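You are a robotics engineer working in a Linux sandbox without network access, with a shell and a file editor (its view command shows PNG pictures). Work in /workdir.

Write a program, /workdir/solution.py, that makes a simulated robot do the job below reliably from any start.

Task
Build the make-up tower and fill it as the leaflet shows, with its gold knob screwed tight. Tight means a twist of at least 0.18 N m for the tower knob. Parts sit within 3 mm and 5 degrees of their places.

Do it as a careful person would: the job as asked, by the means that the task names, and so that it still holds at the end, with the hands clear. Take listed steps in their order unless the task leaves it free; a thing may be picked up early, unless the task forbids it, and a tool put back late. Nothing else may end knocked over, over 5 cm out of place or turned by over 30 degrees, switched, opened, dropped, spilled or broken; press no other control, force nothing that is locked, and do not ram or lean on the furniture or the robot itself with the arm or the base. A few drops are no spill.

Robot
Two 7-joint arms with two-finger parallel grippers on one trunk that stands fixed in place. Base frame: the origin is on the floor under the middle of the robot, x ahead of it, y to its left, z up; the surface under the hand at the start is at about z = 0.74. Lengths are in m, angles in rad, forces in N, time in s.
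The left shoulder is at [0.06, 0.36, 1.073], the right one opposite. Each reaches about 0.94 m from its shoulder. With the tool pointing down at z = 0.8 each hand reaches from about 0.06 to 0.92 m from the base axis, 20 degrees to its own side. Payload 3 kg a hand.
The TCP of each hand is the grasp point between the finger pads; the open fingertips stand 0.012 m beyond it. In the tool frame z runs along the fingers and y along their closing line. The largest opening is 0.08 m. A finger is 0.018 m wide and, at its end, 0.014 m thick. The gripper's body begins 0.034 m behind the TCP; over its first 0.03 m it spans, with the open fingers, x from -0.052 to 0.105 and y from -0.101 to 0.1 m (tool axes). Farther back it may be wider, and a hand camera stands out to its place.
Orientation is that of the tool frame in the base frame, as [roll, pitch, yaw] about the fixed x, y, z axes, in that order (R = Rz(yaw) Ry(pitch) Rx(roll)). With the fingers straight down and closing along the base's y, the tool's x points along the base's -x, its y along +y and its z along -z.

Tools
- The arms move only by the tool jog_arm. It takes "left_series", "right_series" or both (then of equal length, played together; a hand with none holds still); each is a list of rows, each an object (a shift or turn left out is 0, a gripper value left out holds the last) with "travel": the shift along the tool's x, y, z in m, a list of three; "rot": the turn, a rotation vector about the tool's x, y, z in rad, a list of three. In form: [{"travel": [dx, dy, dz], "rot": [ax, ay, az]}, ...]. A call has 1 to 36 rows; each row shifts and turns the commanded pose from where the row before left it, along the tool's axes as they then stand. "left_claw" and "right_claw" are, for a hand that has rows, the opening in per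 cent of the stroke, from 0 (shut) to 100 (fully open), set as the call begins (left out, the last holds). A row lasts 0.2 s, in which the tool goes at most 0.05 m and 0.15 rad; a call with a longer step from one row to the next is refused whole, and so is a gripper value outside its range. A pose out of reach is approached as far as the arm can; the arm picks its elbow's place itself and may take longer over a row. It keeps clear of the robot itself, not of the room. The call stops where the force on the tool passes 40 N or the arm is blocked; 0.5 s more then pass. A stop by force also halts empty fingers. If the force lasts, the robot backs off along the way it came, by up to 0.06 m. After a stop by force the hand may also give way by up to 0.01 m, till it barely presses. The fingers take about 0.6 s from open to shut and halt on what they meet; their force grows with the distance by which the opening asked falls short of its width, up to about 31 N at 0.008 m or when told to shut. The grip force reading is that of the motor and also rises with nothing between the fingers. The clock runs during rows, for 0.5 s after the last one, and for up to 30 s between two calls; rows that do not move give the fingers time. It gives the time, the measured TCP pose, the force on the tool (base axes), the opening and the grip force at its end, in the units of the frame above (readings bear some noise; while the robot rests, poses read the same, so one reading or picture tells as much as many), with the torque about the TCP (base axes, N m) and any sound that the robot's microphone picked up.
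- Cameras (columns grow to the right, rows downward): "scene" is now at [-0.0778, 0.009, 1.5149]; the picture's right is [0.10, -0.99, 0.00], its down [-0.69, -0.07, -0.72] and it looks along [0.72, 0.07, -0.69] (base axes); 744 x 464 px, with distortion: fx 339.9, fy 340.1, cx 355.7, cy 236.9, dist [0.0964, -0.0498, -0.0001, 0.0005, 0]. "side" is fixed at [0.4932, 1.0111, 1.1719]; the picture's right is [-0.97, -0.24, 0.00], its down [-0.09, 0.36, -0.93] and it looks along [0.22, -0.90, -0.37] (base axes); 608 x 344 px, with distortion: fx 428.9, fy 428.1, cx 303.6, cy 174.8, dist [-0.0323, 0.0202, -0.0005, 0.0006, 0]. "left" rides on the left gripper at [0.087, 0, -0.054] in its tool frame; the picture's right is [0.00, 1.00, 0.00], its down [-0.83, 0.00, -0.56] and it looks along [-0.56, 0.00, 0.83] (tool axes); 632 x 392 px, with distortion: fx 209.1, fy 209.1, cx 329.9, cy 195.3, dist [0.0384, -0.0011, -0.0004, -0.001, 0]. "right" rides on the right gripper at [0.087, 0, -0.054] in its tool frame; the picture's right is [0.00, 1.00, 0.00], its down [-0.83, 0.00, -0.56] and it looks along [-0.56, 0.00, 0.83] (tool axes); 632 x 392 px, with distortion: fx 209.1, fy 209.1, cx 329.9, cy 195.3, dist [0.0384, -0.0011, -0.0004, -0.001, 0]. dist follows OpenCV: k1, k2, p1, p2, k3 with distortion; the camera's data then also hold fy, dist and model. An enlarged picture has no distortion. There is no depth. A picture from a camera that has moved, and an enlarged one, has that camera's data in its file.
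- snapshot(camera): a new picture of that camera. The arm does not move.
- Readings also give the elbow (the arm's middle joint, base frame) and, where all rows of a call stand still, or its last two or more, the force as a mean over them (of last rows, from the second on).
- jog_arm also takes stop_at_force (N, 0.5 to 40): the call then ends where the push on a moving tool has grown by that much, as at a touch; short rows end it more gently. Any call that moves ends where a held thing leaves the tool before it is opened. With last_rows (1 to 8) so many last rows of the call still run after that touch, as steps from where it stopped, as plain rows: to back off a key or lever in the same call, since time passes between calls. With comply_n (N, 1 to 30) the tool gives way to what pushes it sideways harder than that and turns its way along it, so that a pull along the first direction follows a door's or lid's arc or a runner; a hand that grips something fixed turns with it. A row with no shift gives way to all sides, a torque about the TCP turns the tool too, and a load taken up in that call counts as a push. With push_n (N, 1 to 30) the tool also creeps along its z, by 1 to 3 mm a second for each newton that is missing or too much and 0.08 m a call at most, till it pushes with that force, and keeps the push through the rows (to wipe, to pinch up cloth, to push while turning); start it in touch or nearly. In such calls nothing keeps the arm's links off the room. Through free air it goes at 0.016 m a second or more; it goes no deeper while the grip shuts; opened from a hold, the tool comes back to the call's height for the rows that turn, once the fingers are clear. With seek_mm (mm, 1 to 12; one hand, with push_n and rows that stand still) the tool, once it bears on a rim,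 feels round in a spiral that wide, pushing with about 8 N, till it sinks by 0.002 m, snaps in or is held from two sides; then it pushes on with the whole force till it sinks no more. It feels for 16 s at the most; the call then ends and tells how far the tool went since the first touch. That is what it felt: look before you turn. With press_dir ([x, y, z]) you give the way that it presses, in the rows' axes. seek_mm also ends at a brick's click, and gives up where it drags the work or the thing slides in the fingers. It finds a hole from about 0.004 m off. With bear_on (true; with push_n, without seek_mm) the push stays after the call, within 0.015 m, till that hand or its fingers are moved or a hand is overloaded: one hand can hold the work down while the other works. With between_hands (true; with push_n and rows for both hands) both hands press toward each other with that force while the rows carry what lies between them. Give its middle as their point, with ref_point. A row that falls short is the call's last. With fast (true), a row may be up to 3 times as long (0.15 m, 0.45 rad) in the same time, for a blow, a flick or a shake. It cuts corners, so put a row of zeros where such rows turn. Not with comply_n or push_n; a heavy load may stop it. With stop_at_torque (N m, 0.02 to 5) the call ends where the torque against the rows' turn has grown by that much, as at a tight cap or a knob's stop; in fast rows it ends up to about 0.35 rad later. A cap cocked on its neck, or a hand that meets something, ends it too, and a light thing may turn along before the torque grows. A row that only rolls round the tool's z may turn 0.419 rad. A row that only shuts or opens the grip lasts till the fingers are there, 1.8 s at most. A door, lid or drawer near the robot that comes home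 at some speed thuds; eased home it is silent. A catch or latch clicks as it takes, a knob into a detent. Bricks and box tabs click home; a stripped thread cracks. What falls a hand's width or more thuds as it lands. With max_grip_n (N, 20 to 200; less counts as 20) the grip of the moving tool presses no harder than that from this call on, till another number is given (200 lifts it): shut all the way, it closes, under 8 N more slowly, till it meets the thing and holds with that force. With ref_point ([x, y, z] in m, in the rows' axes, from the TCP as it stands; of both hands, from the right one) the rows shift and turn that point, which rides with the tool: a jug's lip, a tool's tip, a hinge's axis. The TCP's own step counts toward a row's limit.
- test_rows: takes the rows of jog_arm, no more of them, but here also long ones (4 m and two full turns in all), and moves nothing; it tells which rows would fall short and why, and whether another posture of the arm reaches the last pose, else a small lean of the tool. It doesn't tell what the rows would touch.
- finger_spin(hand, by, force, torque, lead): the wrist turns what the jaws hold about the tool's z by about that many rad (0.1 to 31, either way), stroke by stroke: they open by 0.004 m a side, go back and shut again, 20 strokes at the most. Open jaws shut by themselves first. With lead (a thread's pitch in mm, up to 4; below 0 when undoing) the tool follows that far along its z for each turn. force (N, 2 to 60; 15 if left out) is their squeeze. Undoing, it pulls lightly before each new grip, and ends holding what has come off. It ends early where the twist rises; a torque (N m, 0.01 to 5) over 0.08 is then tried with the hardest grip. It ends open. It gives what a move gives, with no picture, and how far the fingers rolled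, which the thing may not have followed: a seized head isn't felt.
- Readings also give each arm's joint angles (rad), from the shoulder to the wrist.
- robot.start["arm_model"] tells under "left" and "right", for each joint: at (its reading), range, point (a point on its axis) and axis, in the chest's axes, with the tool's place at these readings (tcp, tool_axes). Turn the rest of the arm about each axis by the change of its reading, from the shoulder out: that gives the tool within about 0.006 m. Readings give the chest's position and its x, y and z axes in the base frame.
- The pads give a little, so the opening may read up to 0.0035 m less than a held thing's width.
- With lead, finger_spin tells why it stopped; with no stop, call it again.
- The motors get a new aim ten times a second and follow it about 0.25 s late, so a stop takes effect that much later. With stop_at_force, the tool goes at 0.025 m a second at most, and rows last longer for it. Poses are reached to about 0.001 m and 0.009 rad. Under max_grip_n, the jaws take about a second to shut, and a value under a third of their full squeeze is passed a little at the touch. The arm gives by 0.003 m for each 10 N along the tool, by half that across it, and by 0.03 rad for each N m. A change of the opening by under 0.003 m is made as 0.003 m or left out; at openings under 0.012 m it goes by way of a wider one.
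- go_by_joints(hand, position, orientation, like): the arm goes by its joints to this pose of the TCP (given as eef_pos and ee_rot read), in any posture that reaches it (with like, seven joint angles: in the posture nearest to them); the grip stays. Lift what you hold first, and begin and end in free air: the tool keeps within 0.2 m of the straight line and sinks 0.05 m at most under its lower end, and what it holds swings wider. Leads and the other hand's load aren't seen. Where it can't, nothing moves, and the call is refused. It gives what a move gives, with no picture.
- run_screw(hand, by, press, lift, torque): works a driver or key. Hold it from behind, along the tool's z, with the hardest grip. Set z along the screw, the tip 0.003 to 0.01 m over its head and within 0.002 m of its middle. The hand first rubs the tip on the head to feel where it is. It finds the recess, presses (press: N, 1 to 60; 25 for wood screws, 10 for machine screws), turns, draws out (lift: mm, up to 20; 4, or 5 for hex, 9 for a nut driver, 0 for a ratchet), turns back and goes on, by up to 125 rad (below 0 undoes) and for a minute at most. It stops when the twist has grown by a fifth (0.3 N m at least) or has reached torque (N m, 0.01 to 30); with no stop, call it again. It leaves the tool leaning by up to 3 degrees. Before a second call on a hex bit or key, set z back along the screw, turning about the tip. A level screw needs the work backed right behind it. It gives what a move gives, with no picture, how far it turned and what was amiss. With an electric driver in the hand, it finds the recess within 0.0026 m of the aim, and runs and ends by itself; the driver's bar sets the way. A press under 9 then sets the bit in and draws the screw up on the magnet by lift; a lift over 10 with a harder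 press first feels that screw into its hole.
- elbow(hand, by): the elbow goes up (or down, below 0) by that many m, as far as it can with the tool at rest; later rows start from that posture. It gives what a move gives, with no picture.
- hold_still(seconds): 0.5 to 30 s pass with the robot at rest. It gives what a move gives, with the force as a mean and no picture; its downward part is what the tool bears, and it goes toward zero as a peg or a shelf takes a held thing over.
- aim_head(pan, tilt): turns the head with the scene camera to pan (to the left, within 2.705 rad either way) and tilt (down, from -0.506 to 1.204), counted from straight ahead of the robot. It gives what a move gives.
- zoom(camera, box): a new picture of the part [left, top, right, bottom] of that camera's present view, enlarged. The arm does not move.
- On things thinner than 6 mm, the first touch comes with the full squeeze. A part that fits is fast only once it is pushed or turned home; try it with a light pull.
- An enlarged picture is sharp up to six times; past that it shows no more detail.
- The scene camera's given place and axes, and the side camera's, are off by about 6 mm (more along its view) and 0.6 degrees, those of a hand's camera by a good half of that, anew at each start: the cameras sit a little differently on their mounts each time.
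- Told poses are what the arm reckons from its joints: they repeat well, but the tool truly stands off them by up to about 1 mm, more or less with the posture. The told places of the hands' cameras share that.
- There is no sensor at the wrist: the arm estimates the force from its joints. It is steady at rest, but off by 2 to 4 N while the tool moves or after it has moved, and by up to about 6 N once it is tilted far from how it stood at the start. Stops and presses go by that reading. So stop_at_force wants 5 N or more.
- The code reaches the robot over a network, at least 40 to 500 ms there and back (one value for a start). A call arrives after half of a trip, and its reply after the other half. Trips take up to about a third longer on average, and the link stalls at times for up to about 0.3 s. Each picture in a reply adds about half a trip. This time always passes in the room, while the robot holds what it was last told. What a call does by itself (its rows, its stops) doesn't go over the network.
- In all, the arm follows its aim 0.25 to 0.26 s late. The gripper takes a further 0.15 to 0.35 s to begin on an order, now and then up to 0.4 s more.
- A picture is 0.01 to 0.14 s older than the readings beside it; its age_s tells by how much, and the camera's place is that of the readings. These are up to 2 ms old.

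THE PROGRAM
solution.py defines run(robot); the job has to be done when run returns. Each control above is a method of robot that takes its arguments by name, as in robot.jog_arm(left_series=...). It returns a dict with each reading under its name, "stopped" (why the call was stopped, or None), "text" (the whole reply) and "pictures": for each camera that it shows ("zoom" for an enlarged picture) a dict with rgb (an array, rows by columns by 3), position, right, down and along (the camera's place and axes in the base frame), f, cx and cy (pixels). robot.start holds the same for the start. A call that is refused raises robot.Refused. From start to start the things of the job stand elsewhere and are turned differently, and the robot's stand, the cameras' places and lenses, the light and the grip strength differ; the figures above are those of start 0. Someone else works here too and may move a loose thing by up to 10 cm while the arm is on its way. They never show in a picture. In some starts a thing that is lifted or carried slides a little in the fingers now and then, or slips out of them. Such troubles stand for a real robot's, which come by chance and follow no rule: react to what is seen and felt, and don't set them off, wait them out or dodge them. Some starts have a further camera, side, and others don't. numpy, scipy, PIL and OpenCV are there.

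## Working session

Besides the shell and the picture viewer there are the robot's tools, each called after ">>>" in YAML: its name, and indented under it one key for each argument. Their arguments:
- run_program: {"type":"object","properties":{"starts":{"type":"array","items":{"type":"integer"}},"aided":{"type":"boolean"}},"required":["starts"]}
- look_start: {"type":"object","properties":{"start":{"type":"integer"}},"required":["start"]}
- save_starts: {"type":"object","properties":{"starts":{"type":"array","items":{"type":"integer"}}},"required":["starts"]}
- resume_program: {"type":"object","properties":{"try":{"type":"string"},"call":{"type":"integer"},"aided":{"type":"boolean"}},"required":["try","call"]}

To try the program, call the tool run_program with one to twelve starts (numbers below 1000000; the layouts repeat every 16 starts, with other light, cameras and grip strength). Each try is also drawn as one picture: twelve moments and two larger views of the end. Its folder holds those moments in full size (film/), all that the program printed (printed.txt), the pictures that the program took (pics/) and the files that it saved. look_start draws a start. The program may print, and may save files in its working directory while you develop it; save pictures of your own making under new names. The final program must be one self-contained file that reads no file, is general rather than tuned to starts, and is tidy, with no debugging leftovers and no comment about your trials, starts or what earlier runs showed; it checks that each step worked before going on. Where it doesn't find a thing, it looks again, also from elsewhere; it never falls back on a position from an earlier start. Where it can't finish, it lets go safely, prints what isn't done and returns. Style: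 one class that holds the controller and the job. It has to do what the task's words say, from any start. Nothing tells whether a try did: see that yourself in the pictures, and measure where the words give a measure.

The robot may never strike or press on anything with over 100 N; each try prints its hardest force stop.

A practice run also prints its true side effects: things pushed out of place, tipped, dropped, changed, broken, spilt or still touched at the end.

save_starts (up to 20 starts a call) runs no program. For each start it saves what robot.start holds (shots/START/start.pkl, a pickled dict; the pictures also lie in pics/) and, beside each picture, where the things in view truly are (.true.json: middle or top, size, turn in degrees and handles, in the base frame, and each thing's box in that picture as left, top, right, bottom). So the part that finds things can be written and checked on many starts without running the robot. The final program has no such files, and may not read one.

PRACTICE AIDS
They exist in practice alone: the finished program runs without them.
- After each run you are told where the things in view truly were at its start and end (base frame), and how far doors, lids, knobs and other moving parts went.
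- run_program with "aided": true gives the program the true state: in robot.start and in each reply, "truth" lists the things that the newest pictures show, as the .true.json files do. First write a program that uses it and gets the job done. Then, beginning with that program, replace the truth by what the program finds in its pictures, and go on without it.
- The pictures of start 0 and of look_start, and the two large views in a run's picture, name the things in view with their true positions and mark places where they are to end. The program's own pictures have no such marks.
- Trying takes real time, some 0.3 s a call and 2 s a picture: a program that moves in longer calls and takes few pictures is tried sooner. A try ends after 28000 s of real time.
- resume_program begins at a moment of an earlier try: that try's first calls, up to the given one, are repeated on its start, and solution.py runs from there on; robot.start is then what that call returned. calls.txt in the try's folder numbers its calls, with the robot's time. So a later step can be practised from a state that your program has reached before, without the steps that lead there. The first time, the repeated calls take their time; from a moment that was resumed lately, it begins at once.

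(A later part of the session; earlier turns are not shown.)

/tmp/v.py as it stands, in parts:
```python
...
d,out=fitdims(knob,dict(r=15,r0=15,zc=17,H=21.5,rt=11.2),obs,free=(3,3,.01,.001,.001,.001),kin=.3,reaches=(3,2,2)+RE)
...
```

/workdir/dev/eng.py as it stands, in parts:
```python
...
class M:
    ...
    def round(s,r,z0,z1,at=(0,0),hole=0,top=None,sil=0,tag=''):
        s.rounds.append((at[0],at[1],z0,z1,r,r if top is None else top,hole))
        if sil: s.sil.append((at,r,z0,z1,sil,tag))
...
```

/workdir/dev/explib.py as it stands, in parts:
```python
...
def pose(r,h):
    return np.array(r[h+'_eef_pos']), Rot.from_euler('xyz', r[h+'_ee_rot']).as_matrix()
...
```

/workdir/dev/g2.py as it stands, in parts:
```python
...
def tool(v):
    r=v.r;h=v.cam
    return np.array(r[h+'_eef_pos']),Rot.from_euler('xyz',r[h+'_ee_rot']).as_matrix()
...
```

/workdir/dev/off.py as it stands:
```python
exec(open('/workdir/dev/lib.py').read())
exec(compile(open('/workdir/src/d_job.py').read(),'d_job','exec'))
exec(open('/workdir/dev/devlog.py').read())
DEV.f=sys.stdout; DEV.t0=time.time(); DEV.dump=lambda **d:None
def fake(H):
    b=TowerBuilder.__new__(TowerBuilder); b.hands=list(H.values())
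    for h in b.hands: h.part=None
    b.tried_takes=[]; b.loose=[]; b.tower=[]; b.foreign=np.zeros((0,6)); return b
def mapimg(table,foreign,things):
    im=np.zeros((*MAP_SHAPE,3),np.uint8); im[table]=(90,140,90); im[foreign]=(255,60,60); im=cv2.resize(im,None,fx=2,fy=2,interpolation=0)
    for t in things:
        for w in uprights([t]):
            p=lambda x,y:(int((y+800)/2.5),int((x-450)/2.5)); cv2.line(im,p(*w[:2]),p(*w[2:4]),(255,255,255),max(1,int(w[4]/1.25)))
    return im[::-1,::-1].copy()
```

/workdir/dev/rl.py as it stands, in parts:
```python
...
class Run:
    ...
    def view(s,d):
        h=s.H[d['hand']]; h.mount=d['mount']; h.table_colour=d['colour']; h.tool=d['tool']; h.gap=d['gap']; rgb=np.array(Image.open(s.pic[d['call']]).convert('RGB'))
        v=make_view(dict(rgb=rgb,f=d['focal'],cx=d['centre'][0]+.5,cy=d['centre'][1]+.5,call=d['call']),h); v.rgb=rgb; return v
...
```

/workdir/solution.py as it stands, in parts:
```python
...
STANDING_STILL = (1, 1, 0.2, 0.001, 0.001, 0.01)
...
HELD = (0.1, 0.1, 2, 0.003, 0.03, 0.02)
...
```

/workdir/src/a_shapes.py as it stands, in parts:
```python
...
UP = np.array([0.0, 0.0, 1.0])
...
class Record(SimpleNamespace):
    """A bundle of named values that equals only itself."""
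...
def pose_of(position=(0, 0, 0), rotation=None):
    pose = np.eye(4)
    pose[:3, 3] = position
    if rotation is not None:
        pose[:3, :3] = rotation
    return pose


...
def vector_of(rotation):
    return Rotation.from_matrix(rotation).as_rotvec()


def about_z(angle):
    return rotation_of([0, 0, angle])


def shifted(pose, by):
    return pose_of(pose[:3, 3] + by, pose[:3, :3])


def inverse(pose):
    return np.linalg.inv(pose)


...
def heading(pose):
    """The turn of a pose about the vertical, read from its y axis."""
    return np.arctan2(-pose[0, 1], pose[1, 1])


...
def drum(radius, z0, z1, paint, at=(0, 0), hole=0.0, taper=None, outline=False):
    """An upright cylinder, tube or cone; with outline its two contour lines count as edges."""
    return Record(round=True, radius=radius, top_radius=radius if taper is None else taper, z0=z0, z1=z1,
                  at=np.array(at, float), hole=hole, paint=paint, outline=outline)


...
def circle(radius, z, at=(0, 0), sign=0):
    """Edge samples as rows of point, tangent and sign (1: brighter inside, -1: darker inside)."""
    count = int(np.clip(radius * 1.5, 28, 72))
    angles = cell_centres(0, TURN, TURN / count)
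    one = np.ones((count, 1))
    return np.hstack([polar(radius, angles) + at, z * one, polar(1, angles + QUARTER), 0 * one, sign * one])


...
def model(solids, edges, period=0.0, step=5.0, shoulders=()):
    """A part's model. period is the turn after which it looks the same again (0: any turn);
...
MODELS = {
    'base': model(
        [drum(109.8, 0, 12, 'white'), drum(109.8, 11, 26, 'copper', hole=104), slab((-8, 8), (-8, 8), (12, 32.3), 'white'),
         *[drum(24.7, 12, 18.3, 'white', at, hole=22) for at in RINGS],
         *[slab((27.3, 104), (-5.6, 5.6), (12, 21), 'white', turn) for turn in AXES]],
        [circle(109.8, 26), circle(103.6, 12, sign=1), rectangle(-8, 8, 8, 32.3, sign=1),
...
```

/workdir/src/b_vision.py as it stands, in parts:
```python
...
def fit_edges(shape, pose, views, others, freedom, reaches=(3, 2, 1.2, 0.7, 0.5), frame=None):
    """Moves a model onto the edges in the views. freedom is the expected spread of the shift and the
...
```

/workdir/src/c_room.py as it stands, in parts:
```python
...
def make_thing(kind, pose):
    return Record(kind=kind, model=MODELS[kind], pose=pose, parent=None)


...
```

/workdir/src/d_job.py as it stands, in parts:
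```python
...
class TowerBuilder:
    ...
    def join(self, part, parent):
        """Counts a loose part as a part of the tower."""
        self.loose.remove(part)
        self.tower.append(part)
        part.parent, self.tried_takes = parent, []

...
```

View /workdir/pics/t16.png

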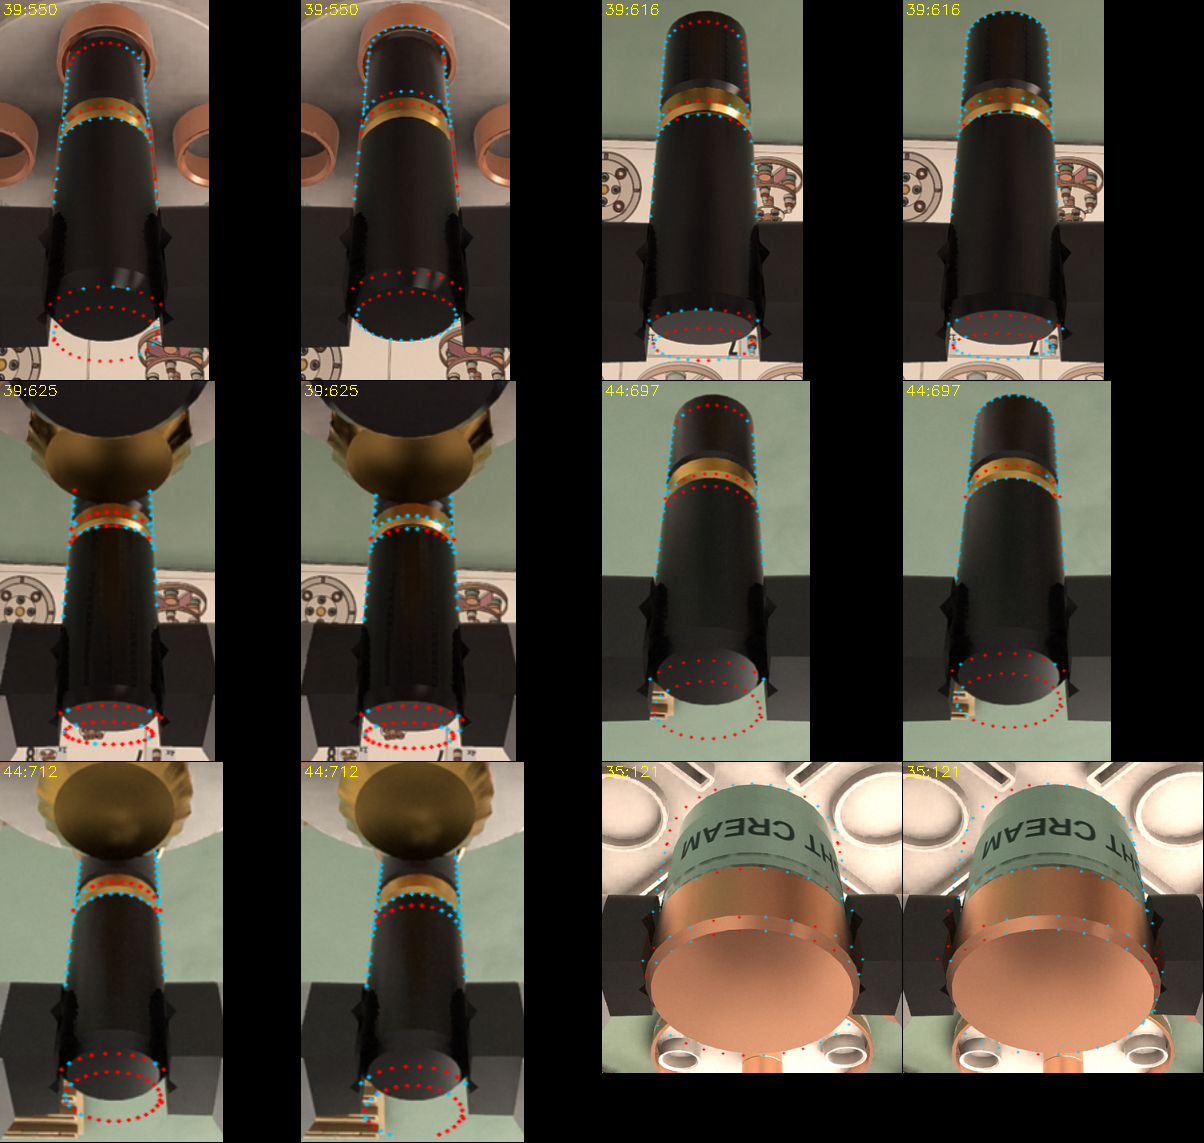

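```bash
cd /workdir; cat > dev/t17.py <<'E'
exec(open('/workdir/dev/rl.py').read())
import sys
for d in sorted(glob.glob('/workdir/runs/017_*'))[int(sys.argv[1])::2]:
    r=Run(os.path.basename(d))
    for e in r.L:
        if e['tag']!='grip' or e['kind']=='divider': continue
        v=r.view(e['views'][0]); shape=MODELS[e['kind']]; others=[make_thing(*o) for o in e['others']]
        frame=pose_of(v.tool[:3,3],about_z(heading(v.tool))); fr=np.array(HELD)*[1,1,1,1,1,shape.period>0]
        near=fit_edges(shape,e['before'],[v],others,fr,(1.2,0.7,0.5),frame)
        if near.support>0.85: continue
        fits=[fit_edges(shape,shifted(e['before'],-UP*dz),[v],others,fr,(1.2,0.7,0.5),frame) for dz in np.arange(-3,12.1,1.5)]
        b=max(fits,key=lambda f:f.support)
        def desc(p):
            T=inverse(frame)@p@inverse(e['before'])@frame
            return f'{np.round(T[:3,3],1)} {np.round(1000*vector_of(T[:3,:3]))}'
        if max(b.support,e['support'])>near.support+0.04 or near.support<0.6:
            print(d[-2:],e['call'],e['kind'][:5],f'near {near.support:.2f} n{near.count} | old {e["support"]:.2f}',desc(e['pose']),f'| new {b.support:.2f}',desc(b.pose))
E
(python dev/t17.py 0 > /tmp/a0 & python dev/t17.py 1 > /tmp/a1; wait); cat /tmp/a0 /tmp/a1 | sort -n | sed 's/  */ /g'
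```

```text
32 122 pot near 0.74 n81 | old 0.82 [ 0.1 0.6 -0.1] [4. 1. 0.] | new 0.74 [ 0.5 -0.1 -0.4] [-2. 0. -0.]
32 145 pot near 0.64 n80 | old 0.71 [ 0.4 -0.7 -0. ] [-9. 2. 0.] | new 0.64 [ 0.5 -0.2 -0.2] [-14. 1. 0.]
32 168 pot near 0.70 n79 | old 0.76 [0.3 0.6 0.1] [-1. 1. -0.] | new 0.76 [ 0.3 -0.1 -1. ] [ 2. -67. 0.]
32 191 pot near 0.68 n81 | old 0.83 [-0. 0.8 -0. ] [ 5. 1. -0.] | new 0.68 [ 0.2 0. -0.1] [ 1. 2. -0.]
32 194 pot near 0.68 n81 | old 0.75 [-0. 0.7 -0.1] [ 6. 3. -0.] | new 0.68 [ 0.1 0. -0.1] [-2. 0. -0.]
32 348 large near 0.52 n417 | old 0.52 [-0. -0.2 0.1] [ 3. -2. 6.] | new 0.52 [-0.1 -0.1 -0. ] [ 1. -3. 3.]
32 351 large near 0.52 n415 | old 0.52 [-0. -0.1 0.2] [ 3. -1. 6.] | new 0.52 [-0. -0.1 0. ] [ 2. -2. 2.]
32 441 bottl near 0.83 n132 | old 0.86 [ 0. -0. 0.9] [4. 1. 0.] | new 0.89 [ 0.1 -0. 0.9] [3. 3. 0.]
32 481 small near 0.49 n280 | old 0.82 [ 0.1 -0.1 -1.5] [-1. 3. 41.] | new 0.64 [ 0.1 0. -1.5] [-3. 3. 17.]
32 55 pot near 0.71 n80 | old 0.75 [ 0.5 -0.3 -0.4] [-4. 1. 0.] | new 0.71 [ 0.6 -0. -0.4] [1. 0. 0.]
32 58 pot near 0.69 n80 | old 0.74 [ 0.5 -0.4 -0.4] [-1. 1. 0.] | new 0.69 [ 0.6 -0.1 -0.4] [1. 0. 0.]
33 164 pot near 0.64 n44 | old 0.78 [ 0.1 0.6 -0.9] [-2. 29. 0.] | new 0.89 [ 0.3 0.1 -3.1] [ 0. 12. 0.]
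33 167 pot near 0.80 n44 | old 0.89 [ 0.2 0.2 -2.4] [-0. 39. 0.] | new 0.91 [ 0.2 0.1 -2.3] [ 0. 31. 0.]
33 235 pot near 0.78 n85 | old 0.83 [ 0.5 0.4 -0.1] [-5. 0. -0.] | new 0.78 [ 0.5 0. -0.1] [ 0. -0. -0.]
33 255 pot near 0.35 n80 | old 0.69 [ 0.2 -0.5 -1.5] [-32. -5. -0.] | new 0.72 [ 0.4 -0.2 -1.6] [-20. -7. -0.]
33 386 colum near 0.77 n83 | old 0.82 [0. 0. 0.8] [ 0. -4. -13.] | new 0.79 [0.1 0. 1.3] [ 0. 3. -7.]
33 806 lipst near 0.59 n106 | old 0.95 [ 0.1 -0. -2.5] [-2. 6. 0.] | new 0.95 [ 0.1 -0. -2.5] [-2. 6. 0.]
34 101 pot near 0.80 n81 | old 0.85 [ 0.5 -0. -0.6] [1. 0. 0.] | new 0.80 [ 0.5 -0. -0.6] [ 0. -0. 0.]
34 146 pot near 0.69 n83 | old 0.81 [ 0.3 -0.6 -0.1] [-3. 3. 0.] | new 0.69 [ 0.7 -0.1 -0.4] [2. 1. 0.]
34 149 pot near 0.64 n83 | old 0.76 [ 0.5 0.4 -0.3] [ 1. 1. -0.] | new 0.64 [ 0.5 -0. -0.3] [-1. 4. 0.]
35 121 pot near 0.70 n77 | old 0.80 [ 0.3 -1.2 -0.4] [ 5. -3. 0.] | new 0.70 [ 0.1 -0.1 -0. ] [ 2. -13. 0.]
35 144 pot near 0.47 n80 | old 0.77 [0.8 0.7 0.5] [ 5. 7. -0.] | new 0.73 [ 0. 0.1 -12.1] [ 2. 3. -0.]
35 166 pot near 0.72 n83 | old 0.82 [ 0.7 -0.7 -0.1] [-10. 3. 0.] | new 0.72 [ 0.6 0.1 -0.1] [-1. 6. -0.]
35 188 pot near 0.58 n74 | old 0.67 [ 0.2 -1. -0.1] [-7. -0. 0.] | new 0.58 [ 0.3 -0.2 -0.2] [-10. 1. 0.]
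35 55 pot near 0.65 n81 | old 0.80 [ 0.6 -0.4 -0.1] [-15. 1. 0.] | new 0.68 [ 0.4 0. -1.1] [ -2. -64. -0.]
37 104 pot near 0.65 n85 | old 0.75 [ 0.4 0.5 -0.2] [ 1. 0. -0.] | new 0.65 [ 0.5 -0. -0.3] [-2. 0. -0.]
37 127 pot near 0.73 n83 | old 0.82 [ 0.1 -0.3 -0. ] [-0. -0. 0.] | new 0.73 [ 0.1 -0. -0. ] [ 0. -0. 0.]
37 78 pot near 0.75 n83 | old 0.82 [ 0.7 -0.3 -0. ] [-6. 1. 0.] | new 0.75 [ 0.6 -0. -0. ] [-1. 2. 0.]
38 121 pot near 0.74 n81 | old 0.82 [ 0.4 0.4 -0.3] [ 6. -1. -0.] | new 0.74 [ 0.5 0.2 -0.3] [ 2. 1. -0.]
38 124 pot near 0.70 n82 | old 0.76 [ 0.3 -0.4 -0.3] [2. 1. 0.] | new 0.70 [ 0.4 0.1 -0.3] [ 1. 2. -0.]
38 144 pot near 0.63 n83 | old 0.74 [ 0.6 -0.6 -0.2] [0. 1. 0.] | new 0.63 [ 0.7 0.1 -0.3] [-6. 1. -0.]
38 147 pot near 0.54 n83 | old 0.70 [ 0.4 -0.6 -0.1] [-2. 1. 0.] | new 0.60 [ 0.2 0.1 -1. ] [ 1. -64. -0.]
38 166 pot near 0.60 n80 | old 0.72 [0.2 0.7 0. ] [ 5. 1. -0.] | new 0.67 [ 0.3 0.1 -1.2] [ 0. -69. -0.]
38 169 pot near 0.55 n82 | old 0.64 [0.2 0.5 0. ] [ 3. 2. -0.] | new 0.62 [ 0.2 -0. -1.1] [ -0. -66. 0.]
38 189 pot near 0.78 n82 | old 0.88 [ 0.7 0.4 -0.6] [-1. -3. -0.] | new 0.78 [ 0.5 0.2 -0.5] [-1. 1. -0.]
38 470 bottl near 0.36 n129 | old 0.96 [-0. -0. -5.2] [ 1. 0. -0.] | new 0.96 [-0. -0. -5.2] [ 1. 1. -0.]
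38 55 pot near 0.74 n86 | old 0.86 [ 0.7 0.4 -0.8] [-5. 2. -0.] | new 0.74 [ 0.7 0.1 -0.6] [-6. 5. -0.]
38 58 pot near 0.80 n85 | old 0.85 [ 0.9 -0.1 -0.9] [5. 5. 0.] | new 0.80 [ 0.6 0.1 -0.6] [-3. 5. -0.]
38 604 knob near 0.50 n40 | old 0.95 [ 0.1 -0. -3.5] [ 3. -0. 0.] | new 0.98 [ 0.1 -0. -3.5] [ 3. -0. 0.]
38 79 lipst near 0.51 n108 | old 0.56 [ 0.1 0. -1.2] [ 2. 32. -0.] | new 0.92 [ 0. 0.1 -8.8] [ 5. -1. -0.]
39 132 pot near 0.64 n83 | old 0.74 [ 0.5 0.6 -0.2] [3. 1. 0.] | new 0.64 [ 0.6 0.1 -0.3] [2. 2. 0.]
39 135 pot near 0.67 n84 | old 0.72 [ 0.3 0.4 -0.1] [0. 3. 0.] | new 0.67 [ 0.4 -0. -0.1] [-3. 2. -0.]
39 155 pot near 0.73 n84 | old 0.85 [ 0.5 0.6 -0.4] [ 0. -2. 0.] | new 0.73 [ 0.7 0.1 -0.5] [-2. -2. 0.]
39 158 pot near 0.73 n84 | old 0.78 [ 0.4 0.4 -0.3] [ 1. -2. 0.] | new 0.73 [ 0.4 -0. -0.3] [-4. -1. -0.]
39 180 pot near 0.65 n82 | old 0.73 [ 0.3 0.3 -0.3] [-2. -1. -0.] | new 0.65 [ 0.3 -0. -0.2] [-4. -0. -0.]
39 310 colum near 0.69 n88 | old 0.78 [-0. -0. -0.4] [ 2. -5. -46.] | new 0.74 [-0. -0. -0.5] [ 2. -5. -32.]
39 547 lipst near 0.59 n107 | old 0.57 [-0.1 -0.2 -3.1] [-14. 91. -0.] | new 0.94 [ 0.2 -0.1 -3.3] [-4. -3. -0.]
39 550 lipst near 0.57 n109 | old 0.62 [-0.1 -0. -3.1] [-3. 60. -0.] | new 0.86 [ 0.2 -0.1 -3.3] [-1. -5. -0.]
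39 616 lipst near 0.60 n105 | old 0.71 [ 0. -0.2 0.2] [13. 58. -0.] | new 0.96 [-0.5 -0.1 -2.5] [11. 14. -0.]
39 619 lipst near 0.54 n87 | old 0.53 [ 0. -0.1 0.4] [ 2. -30. -0.] | new 0.82 [-0. -0. -2.9] [ 0. -37. -0.]
39 625 lipst near 0.47 n87 | old 0.53 [-0. -0.1 0.5] [ 1. -33. -0.] | new 0.76 [-0. -0. -2.9] [ 0. -38. -0.]
39 631 lipst near 0.59 n87 | old 0.56 [-0. -0. -0.4] [ 1. -6. -0.] | new 0.85 [-0.2 0. -3.2] [-1. -6. -0.]
39 637 lipst near 0.61 n87 | old 0.59 [ 0. -0. -0.5] [ 1. -4. -0.] | new 0.85 [-0.2 0.1 -3.2] [-2. -8. -0.]
39 652 lipst near 0.61 n107 | old 0.71 [ 0. 0.1 -0.9] [-3. 33. 0.] | new 0.96 [-0.5 0.1 -3. ] [ -3. -11. -0.]
39 655 lipst near 0.63 n107 | old 0.60 [ 0. -0. 0.1] [-0. 1. -0.] | new 0.76 [-0.3 0. -1.9] [ -2. -27. -0.]
40 168 pot near 0.66 n83 | old 0.82 [ 0.7 -0.5 -0.1] [-5. 0. 0.] | new 0.66 [ 0.7 -0. -0.1] [-1. 0. 0.]
40 218 pot near 0.79 n82 | old 0.88 [ 0.5 0.1 -0.2] [-1. -1. -0.] | new 0.79 [ 0.4 0. -0.2] [ 0. -1. -0.]
40 579 lipst near 0.84 n111 | old 0.89 [-0.1 -0.1 0.2] [-16. -0. -0.] | new 0.84 [-0.1 -0.1 0.2] [-13. -2. -0.]
41 100 pot near 0.69 n84 | old 0.78 [ 0.5 0.4 -0.7] [-3. -3. 0.] | new 0.71 [ 0.6 0.1 -1.2] [ 6. -38. 0.]
41 103 pot near 0.65 n84 | old 0.70 [ 0.3 0.2 -0.5] [2. 1. 0.] | new 0.65 [ 0.3 -0.1 -0.5] [-1. 2. 0.]
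41 123 pot near 0.78 n80 | old 0.86 [ 0.3 0.6 -0.1] [ 3. 1. -0.] | new 0.78 [ 0.6 0.1 -0.3] [-1. 1. -0.]
41 126 pot near 0.78 n80 | old 0.85 [ 0.4 0.3 -0.2] [ 1. 1. -0.] | new 0.78 [ 0.5 0. -0.2] [ 0. 1. -0.]
41 149 pot near 0.71 n82 | old 0.76 [ 0.2 -0.3 -0.2] [ 1. 1. -0.] | new 0.71 [ 0.2 -0.1 -0.2] [ 3. 1. -0.]
42 144 pot near 0.78 n85 | old 0.85 [ 0.6 0.3 -0.5] [-0. 0. -0.] | new 0.78 [ 0.6 0.1 -0.4] [ 4. 0. -0.]
42 192 pot near 0.75 n76 | old 0.83 [ 0.4 0.4 -0.2] [2. 0. 0.] | new 0.75 [ 0.6 0.1 -0.3] [-2. 1. 0.]
42 411 bottl near 0.47 n129 | old 0.90 [ 0.1 -0.1 -2.9] [ 1. 3. -0.] | new 0.90 [ 0.1 -0.1 -2.9] [ 1. 3. -0.]
42 77 pot near 0.73 n85 | old 0.77 [ 0.7 -0.4 -0.2] [-6. 2. 0.] | new 0.74 [ 0.4 0. -1.2] [ -3. -70. -0.]
43 103 pot near 0.72 n80 | old 0.77 [ 0.4 -0.3 -0.1] [-1. 1. 0.] | new 0.72 [ 0.5 -0.1 -0.1] [-0. -2. 0.]
43 173 pot near 0.74 n81 | old 0.79 [ 0.4 -0.1 -0. ] [ 2. -2. -0.] | new 0.74 [ 0.4 -0.1 -0.1] [ 1. -2. -0.]
44 156 pot near 0.77 n83 | old 0.86 [ 0.7 -0.2 -0.2] [-8. 1. 0.] | new 0.77 [ 0.6 -0. -0.2] [-0. 2. 0.]
44 179 pot near 0.85 n85 | old 0.90 [ 0.9 -0.2 -0.4] [-2. -1. 0.] | new 0.85 [ 0.8 0. -0.3] [-3. -0. -0.]
44 182 pot near 0.71 n85 | old 0.76 [ 0.4 -0.2 -0.1] [-0. -1. 0.] | new 0.71 [ 0.5 -0. -0.2] [ 1. -1. 0.]
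44 230 pot near 0.75 n84 | old 0.80 [0.6 0.3 0.2] [ 0. 1. -0.] | new 0.75 [0.6 0. 0.1] [-2. 1. -0.]
44 354 colum near 0.81 n84 | old 0.87 [ 0.1 -0.1 -0.2] [ 2. 9. -2.] | new 0.82 [-0.1 -0. -0.5] [ 2. 5. 11.]
44 357 colum near 0.75 n85 | old 0.89 [-0.1 -0. -0.3] [ 1. -1. 1.] | new 0.79 [-0.1 -0. -0.4] [ 0. -3. 1.]
44 697 lipst near 0.51 n105 | old 0.60 [ 0.1 0. -1.7] [ 2. 34. -0.] | new 0.90 [ 0.2 -0.1 -5.6] [ 2. -10. -0.]
44 700 lipst near 0.58 n92 | old 0.58 [0. 0.1 2.4] [ -3. -44. 0.] | new 0.89 [ 0.2 -0. -4. ] [ 0. -45. -0.]
44 706 lipst near 0.52 n92 | old 0.51 [ 0. 0.1 -0.1] [ -2. -21. 0.] | new 0.85 [ 0.1 -0. -4. ] [ -0. -44. -0.]
44 712 lipst near 0.54 n92 | old 0.62 [ 0. -0. 2.7] [ -1. -39. 0.] | new 0.90 [ 0.2 -0. -4. ] [ 0. -44. -0.]
44 717 lipst near 0.56 n90 | old 0.56 [ 0. 0. -0.2] [-1. -5. 0.] | new 0.89 [ 0. -0.1 -6.7] [ 0. -4. -0.]
44 732 lipst near 0.50 n105 | old 0.49 [-0. -0.1 -0.2] [ 1. -2. -0.] | new 0.93 [ 0. -0. -6.7] [ 1. -3. -0.]
44 735 lipst near 0.50 n107 | old 0.50 [-0. -0.1 -0.5] [ 1. -11. -0.] | new 0.94 [ 0.1 -0.1 -6.7] [ 1. -1. -0.]
```

```bash
cd /workdir; cat > dev/t18.py <<'E'
exec(open('/workdir/dev/rl.py').read())
data=[]
for d in sorted(glob.glob('/workdir/runs/017_*')):
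    r=Run(os.path.basename(d)); es=[e for e in r.L if e['tag']=='grip' and e['kind']=='pot']
    for e in es[1:6:2]:
        v=r.view(e['views'][0]); v.hand=Record(**vars(v.hand)); data.append((d[-2:],e,v))
def pot(rb,rl,z0,z1,z2,rt,h):
    return model([drum(rb,0,z1,'mint',outline=True),drum(rl,z1,z2,'copper',outline=True),drum(rl,z2,h,'copper',taper=rt)],[circle(rb,z0),circle(rl,z1),circle(rl,z2),circle(rt,h)],step=12)
def score(p,detail=False):
    m=pot(*p); s=[]; res=[]
    for n,e,v in data:
        fr=pose_of(v.tool[:3,3],about_z(heading(v.tool)))
        f=fit_edges(m,e['before'],[v],[],(0.1,0.1,2,0.003,0.03,0),(1.2,0.7,0.5),fr); s.append(f.support); res.append((inverse(fr)@f.pose@inverse(e['before'])@fr)[:3,3])
    if detail: print(np.round(s,2),np.mean(res,0),np.std(res,0))
    return np.mean(s)
p=np.array([21,21.5,1.5,28,38.5,20,40.]); best=score(p,True); print(best)
for it in range(2):
    for i in range(6):
        for st in (-0.3,0.3):
            while True:
                q=p.copy(); q[i]+=st/(1+it); s=score(q)
                if s>best+0.002: p,best=q,s
                else: break
    print(p,best)
score(p,True)
print([round(v.gap,1) for _,_,v in data])
E
time python dev/t18.py
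```

```text
[0.69 0.8  0.73 0.81 0.8  0.78 0.75 0.8  0.71 0.79 0.69 0.72 0.77 0.65 0.73 0.8  0.7  0.54 0.78 0.67 0.73 0.78 0.75 0.79 0.74 0.65 0.78 0.8  0.74 0.78 0.72 0.76 0.77
 0.88 0.8  0.71] [ 0.446 -0.008 -0.297] [0.189 0.074 0.336]
0.7465517921394167
[20.4 21.5  1.5 27.7 38.5 19.7 40. ] 0.8525279105985607
[20.55 21.2   1.35 27.55 38.5  19.55 40.  ] 0.907558504508308
[0.91 0.87 0.73 0.94 0.91 0.95 0.94 0.95 0.91 0.89 0.75 0.83 0.91 0.95 0.89 0.83 0.88 0.79 0.91 0.84 0.93 0.97 0.95 0.95 0.92 0.95 0.98 0.92 0.94 0.93 0.93 0.91 0.96
 0.94 0.98 0.94] [ 0.27   0.038 -0.184] [0.15  0.068 0.184]
[40.3, 40.3, 40.0, 41.0, 40.8, 41.3, 41.1, 40.2, 41.1, 40.3, 39.0, 40.3, 40.7, 41.0, 40.6, 40.3, 40.5, 41.0, 40.6, 41.0, 41.1, 40.6, 41.3, 41.3, 41.1, 41.1, 40.3, 41.0, 41.0, 41.0, 41.3, 40.6, 40.9, 40.8, 40.8, 41.1]
real	0m6.089s
user	0m6.006s
sys	0m0.141s
```

```bash
cd /workdir; cat > dev/t19.py <<'E'
exec(open('/workdir/dev/t18.py').read().split('def score')[0])
T=[]
for d in sorted(glob.glob('/workdir/runs/017_*')):
    r=Run(os.path.basename(d)); es=[e for e in r.L if e['tag']=='refit' and e['kind']=='pot']
    for e in es[:9]:
        v=r.view(e['views'][0]); v.hand=Record(**vars(v.hand)); T.append((e,v))
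for p in ([21,21.5,1.5,28,38.5,20,40.],[20.75,21.35,1.4,27.8,38.5,19.8,40],[20.55,21.2,1.35,27.55,38.5,19.55,40]):
    m=pot(*p); out={}
    for e,v in T:
        k='seated' if e['pose'][2,3]>746 else 'high' if v.tool[2,3]>800 else 'low'
        f=fit_edges(m,e['pose'],[v],[make_thing(*o) for o in e['others']],STANDING_STILL,(1.2,0.7,0.5)); out.setdefault(k,[]).append([f.support,f.pose[2,3]])
    print(p,{k:np.mean(x,0).round(2) for k,x in out.items()})
E
python dev/t19.py
```

```text
[21, 21.5, 1.5, 28, 38.5, 20, 40.0] {'high': array([  0.95, 739.87]), 'low': array([  0.99, 740.28]), 'seated': array([  0.95, 752.85])}
[20.75, 21.35, 1.4, 27.8, 38.5, 19.8, 40] {'high': array([  0.95, 740.68]), 'low': array([  0.96, 740.58]), 'seated': array([  0.94, 753.46])}
[20.55, 21.2, 1.35, 27.55, 38.5, 19.55, 40] {'high': array([  0.92, 741.24]), 'low': array([  0.95, 740.83]), 'seated': array([  0.93, 754.05])}
```

```bash
cd /workdir; cat > dev/t20.py <<'E'
exec(open('/workdir/dev/t18.py').read().split('def score')[0])
m=MODELS['pot']
for sx,sy in ((1,1),(1,.98),(1,.97),(1,.96),(1,.95),(1,.94),(1.01,.96),(1.02,.96),(.99,.96)):
    s=[];res=[]
    for n,e,v in data:
        fr=pose_of(v.tool[:3,3],about_z(heading(v.tool))); p=fr@np.diag([sx,sy,1,1])@inverse(fr)@e['before']
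        f=fit_edges(m,p,[v],[],(0.1,0.1,2,0.003,0.03,0),(1.2,0.7,0.5),fr); s.append(f.support); res.append((inverse(fr)@f.pose@inverse(p)@fr)[:3,3])
    print(sx,sy,np.mean(s).round(2),np.min(s).round(2),np.mean(res,0),np.std(res,0))
E
python dev/t20.py
```

```text
1 1 0.75 0.54 [ 0.446 -0.008 -0.297] [0.189 0.074 0.336]
1 0.98 0.92 0.7 [ 0.464  0.024 -0.311] [0.191 0.061 0.251]
1 0.97 0.95 0.71 [ 0.328  0.025 -0.22 ] [0.163 0.071 0.19 ]
1 0.96 0.94 0.78 [ 0.044  0.028 -0.035] [0.143 0.096 0.167]
1 0.95 0.92 0.67 [-0.238  0.027  0.158] [0.16  0.129 0.186]
1 0.94 0.87 0.67 [-0.371  0.024  0.266] [0.164 0.146 0.236]
1.01 0.96 0.93 0.78 [ 0.114  0.029 -0.059] [0.153 0.094 0.183]
1.02 0.96 0.9 0.74 [ 0.161  0.029 -0.067] [0.163 0.087 0.208]
0.99 0.96 0.94 0.73 [-0.064  0.028  0.007] [0.141 0.099 0.16 ]
```

```bash
cd /workdir; cat > dev/t21.py <<'E'
exec(open('/workdir/dev/rl.py').read())
for d in sorted(glob.glob('/workdir/runs/017_*'))[::2]:
    r=Run(os.path.basename(d))
    for e in r.L:
        if e['tag']!='grip' or e['kind']!='divider': continue
        v=r.view(e['views'][0]); shape=MODELS[e['kind']]; others=[make_thing(*o) for o in e['others']]
        frame=pose_of(v.tool[:3,3],about_z(heading(v.tool))); fr=(0.05,0.1,1,0.003,0.002,0.02)
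        fits=[fit_edges(shape,shifted(e['before'],-UP*dz),[v],others,fr,(1.2,0.7,0.5),frame) for dz in np.arange(-9,9.1,1.5)]
        print(d[-2:],e['call'],' '.join(f'{100*f.support:3.0f}' for f in fits),'|',' '.join(f'{(f.pose-e["before"])[2,3]:.1f}' for f in fits[5:8]))
E
python dev/t21.py | head -50
```

```text
32 217  89  86  88  98 100  94  93  94  84  77  89  93  87 | 1.4 0.4 -0.1
32 220  94  87  94  96 100 100 100  97  74  77  72  72  76 | 1.3 0.5 -0.3
32 243  93  97  97  98  98  98  91  90  81  73  81  82  75 | 1.8 0.3 -0.2
32 246 100  93 100 100  98  98  91  90  72  80  75  81  81 | 1.8 0.3 -0.2
32 251 100  89 100 100 100 100  93  92  81  83  83  77  73 | 1.6 0.3 -1.2
32 274  93 100 100 100 100 100  96  84  82  82  80  78  84 | 1.4 0.3 -0.1
32 277  94  98  98  98 100 100  94  93  79  88  83  88  76 | 1.3 -0.2 -0.2
32 301 100 100 100 100 100 100  91  83  80  81  82  91  88 | 1.4 0.1 -1.3
32 304  94  98  98  98 100 100  91  90  89  87  82  85  90 | 1.3 0.2 -0.3
34 197  88  88  88  87  90  90  94  93  84  82  73  84  88 | 0.8 0.4 -0.1
34 200  94  92  91  91 100 100  91  93  85  94  82  75  81 | 1.1 -0.3 -0.3
34 223  92  93  93  93  93  93  93  97  82  80  78  76  80 | 1.3 0.1 -0.4
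34 226  92  92 100 100  93  88  96  96  79  90  92  84  73 | 1.3 0.1 0.1
34 248  91  91  98  96 100  99 100  99  79  88  92  92  84 | 1.3 0.8 0.3
34 251  83  95  95  98  95  96  93  90  88  95  80  77  75 | 1.0 0.1 -1.6
34 274  89  88  93  91  90  90  99 100  78  85  83  92  79 | 1.0 0.4 0.4
34 277  91  93  93  93  93 100 100  93  78  77  96  96  80 | 0.6 0.5 0.0
37 173  75  90  86  98  87  87 100  94  82  77  80  80  78 | 0.7 0.2 -0.4
37 176  78  75  95  95  86  91 100  93  75  79  75  79  65 | 0.5 0.2 -0.5
37 198  88  88  91  88  90  90 100 100  94  91  77  78  84 | 1.1 0.3 0.3
37 201  98  98  98  93 100  97  96  96  81  74  73  71  63 | 1.1 0.3 0.3
37 206  83  96  98  98  94  96  99  91  71  78  77  79  75 | 1.0 0.3 -0.3
37 229  88  91  90  89  94  94  97  99  79  77  84  83  80 | 0.9 -0.0 -0.1
37 232  83  80  79  79  95  91  99  99  88  90  79  77  65 | -0.1 -0.5 -0.5
37 255  89 100 100 100 100 100  92  81  88  81  81  83  87 | 1.6 0.2 0.1
37 258 100 100 100 100 100 100  99  99  76  83  83  87  84 | 1.4 0.4 0.4
39 203  91 100 100 100 100 100 100  79  82  78  73  77  75 | 2.1 2.0 -1.0
39 206  88  92  94  94 100 100 100  75  74  66  67  63  70 | 2.0 1.9 0.8
39 230  92  94 100 100 100 100 100  85  87  80  75  77  70 | 2.0 2.0 -2.2
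39 233  97  92  97  94 100 100 100  93  86  85  84  82  82 | 1.9 1.9 0.7
39 256  91  93  97 100 100  97  96  96  87  88  84  82  84 | 0.6 -0.5 -0.6
39 259  80  78  91  96  97  89  99  91  84  83  78  74  79 | -0.1 -0.4 -1.2
39 283  85  91  90  93  99  96 100  93  81  87  87  91  83 | 0.6 0.0 -0.7
39 286  94 100 100 100 100  94 100  93  87  88  88  89  86 | 0.5 -0.1 -0.7
41 173  75  90  96  95  95  91  95  94  80  75  77  73  79 | 1.3 0.1 -0.2
41 176  86  89  75  91  96  96  86  88  77  76  71  75  59 | 1.5 -0.4 -0.4
41 199  78  83  83  99  99  99  95  89  83  88  87  79  82 | 1.9 0.5 -0.8
41 202  88  90  92 100 100 100  90  84  74  73  81  82  79 | 1.9 0.3 -0.5
41 224  82  83  96  97  91  91  94  86  93  86  88  85  83 | 1.5 0.4 -0.6
41 227  92  97  94  97  97  96  88  82  75  84  78  79  86 | 1.4 0.4 0.3
41 249  84  87 100 100 100 100  96  87  89  81  86  73  76 | 2.0 0.2 -1.2
41 252  83  88  97  97  97  99  90  80  78  91  86  89  83 | 1.9 0.3 0.0
43 196  91  90 100 100 100 100 100 100  91  90  82  76  77 | 1.5 1.5 1.4
43 199  88  94  94  96 100 100 100  97  92  87  84  82  75 | 1.4 1.4 -1.1
43 221  89  89  92 100  98 100  98  98  97  89  79  82  81 | 1.4 1.4 1.4
43 224  96  98  98  98  97  97  97 100  71  89  91  64  75 | 1.4 1.4 1.4
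43 248  88  91  91  91 100 100 100 100 100  87  88  87  77 | 0.5 0.6 0.5
43 251  85  91  95  95 100 100  98 100  96  95  96  82  82 | 0.3 0.3 0.2
43 275  90  91  98 100 100 100 100 100  89  90  92  84  86 | 1.4 1.3 1.3
43 278  89  93 100  98 100 100 100  95  89 100  93  88  83 | 1.3 1.2 -3.5
```

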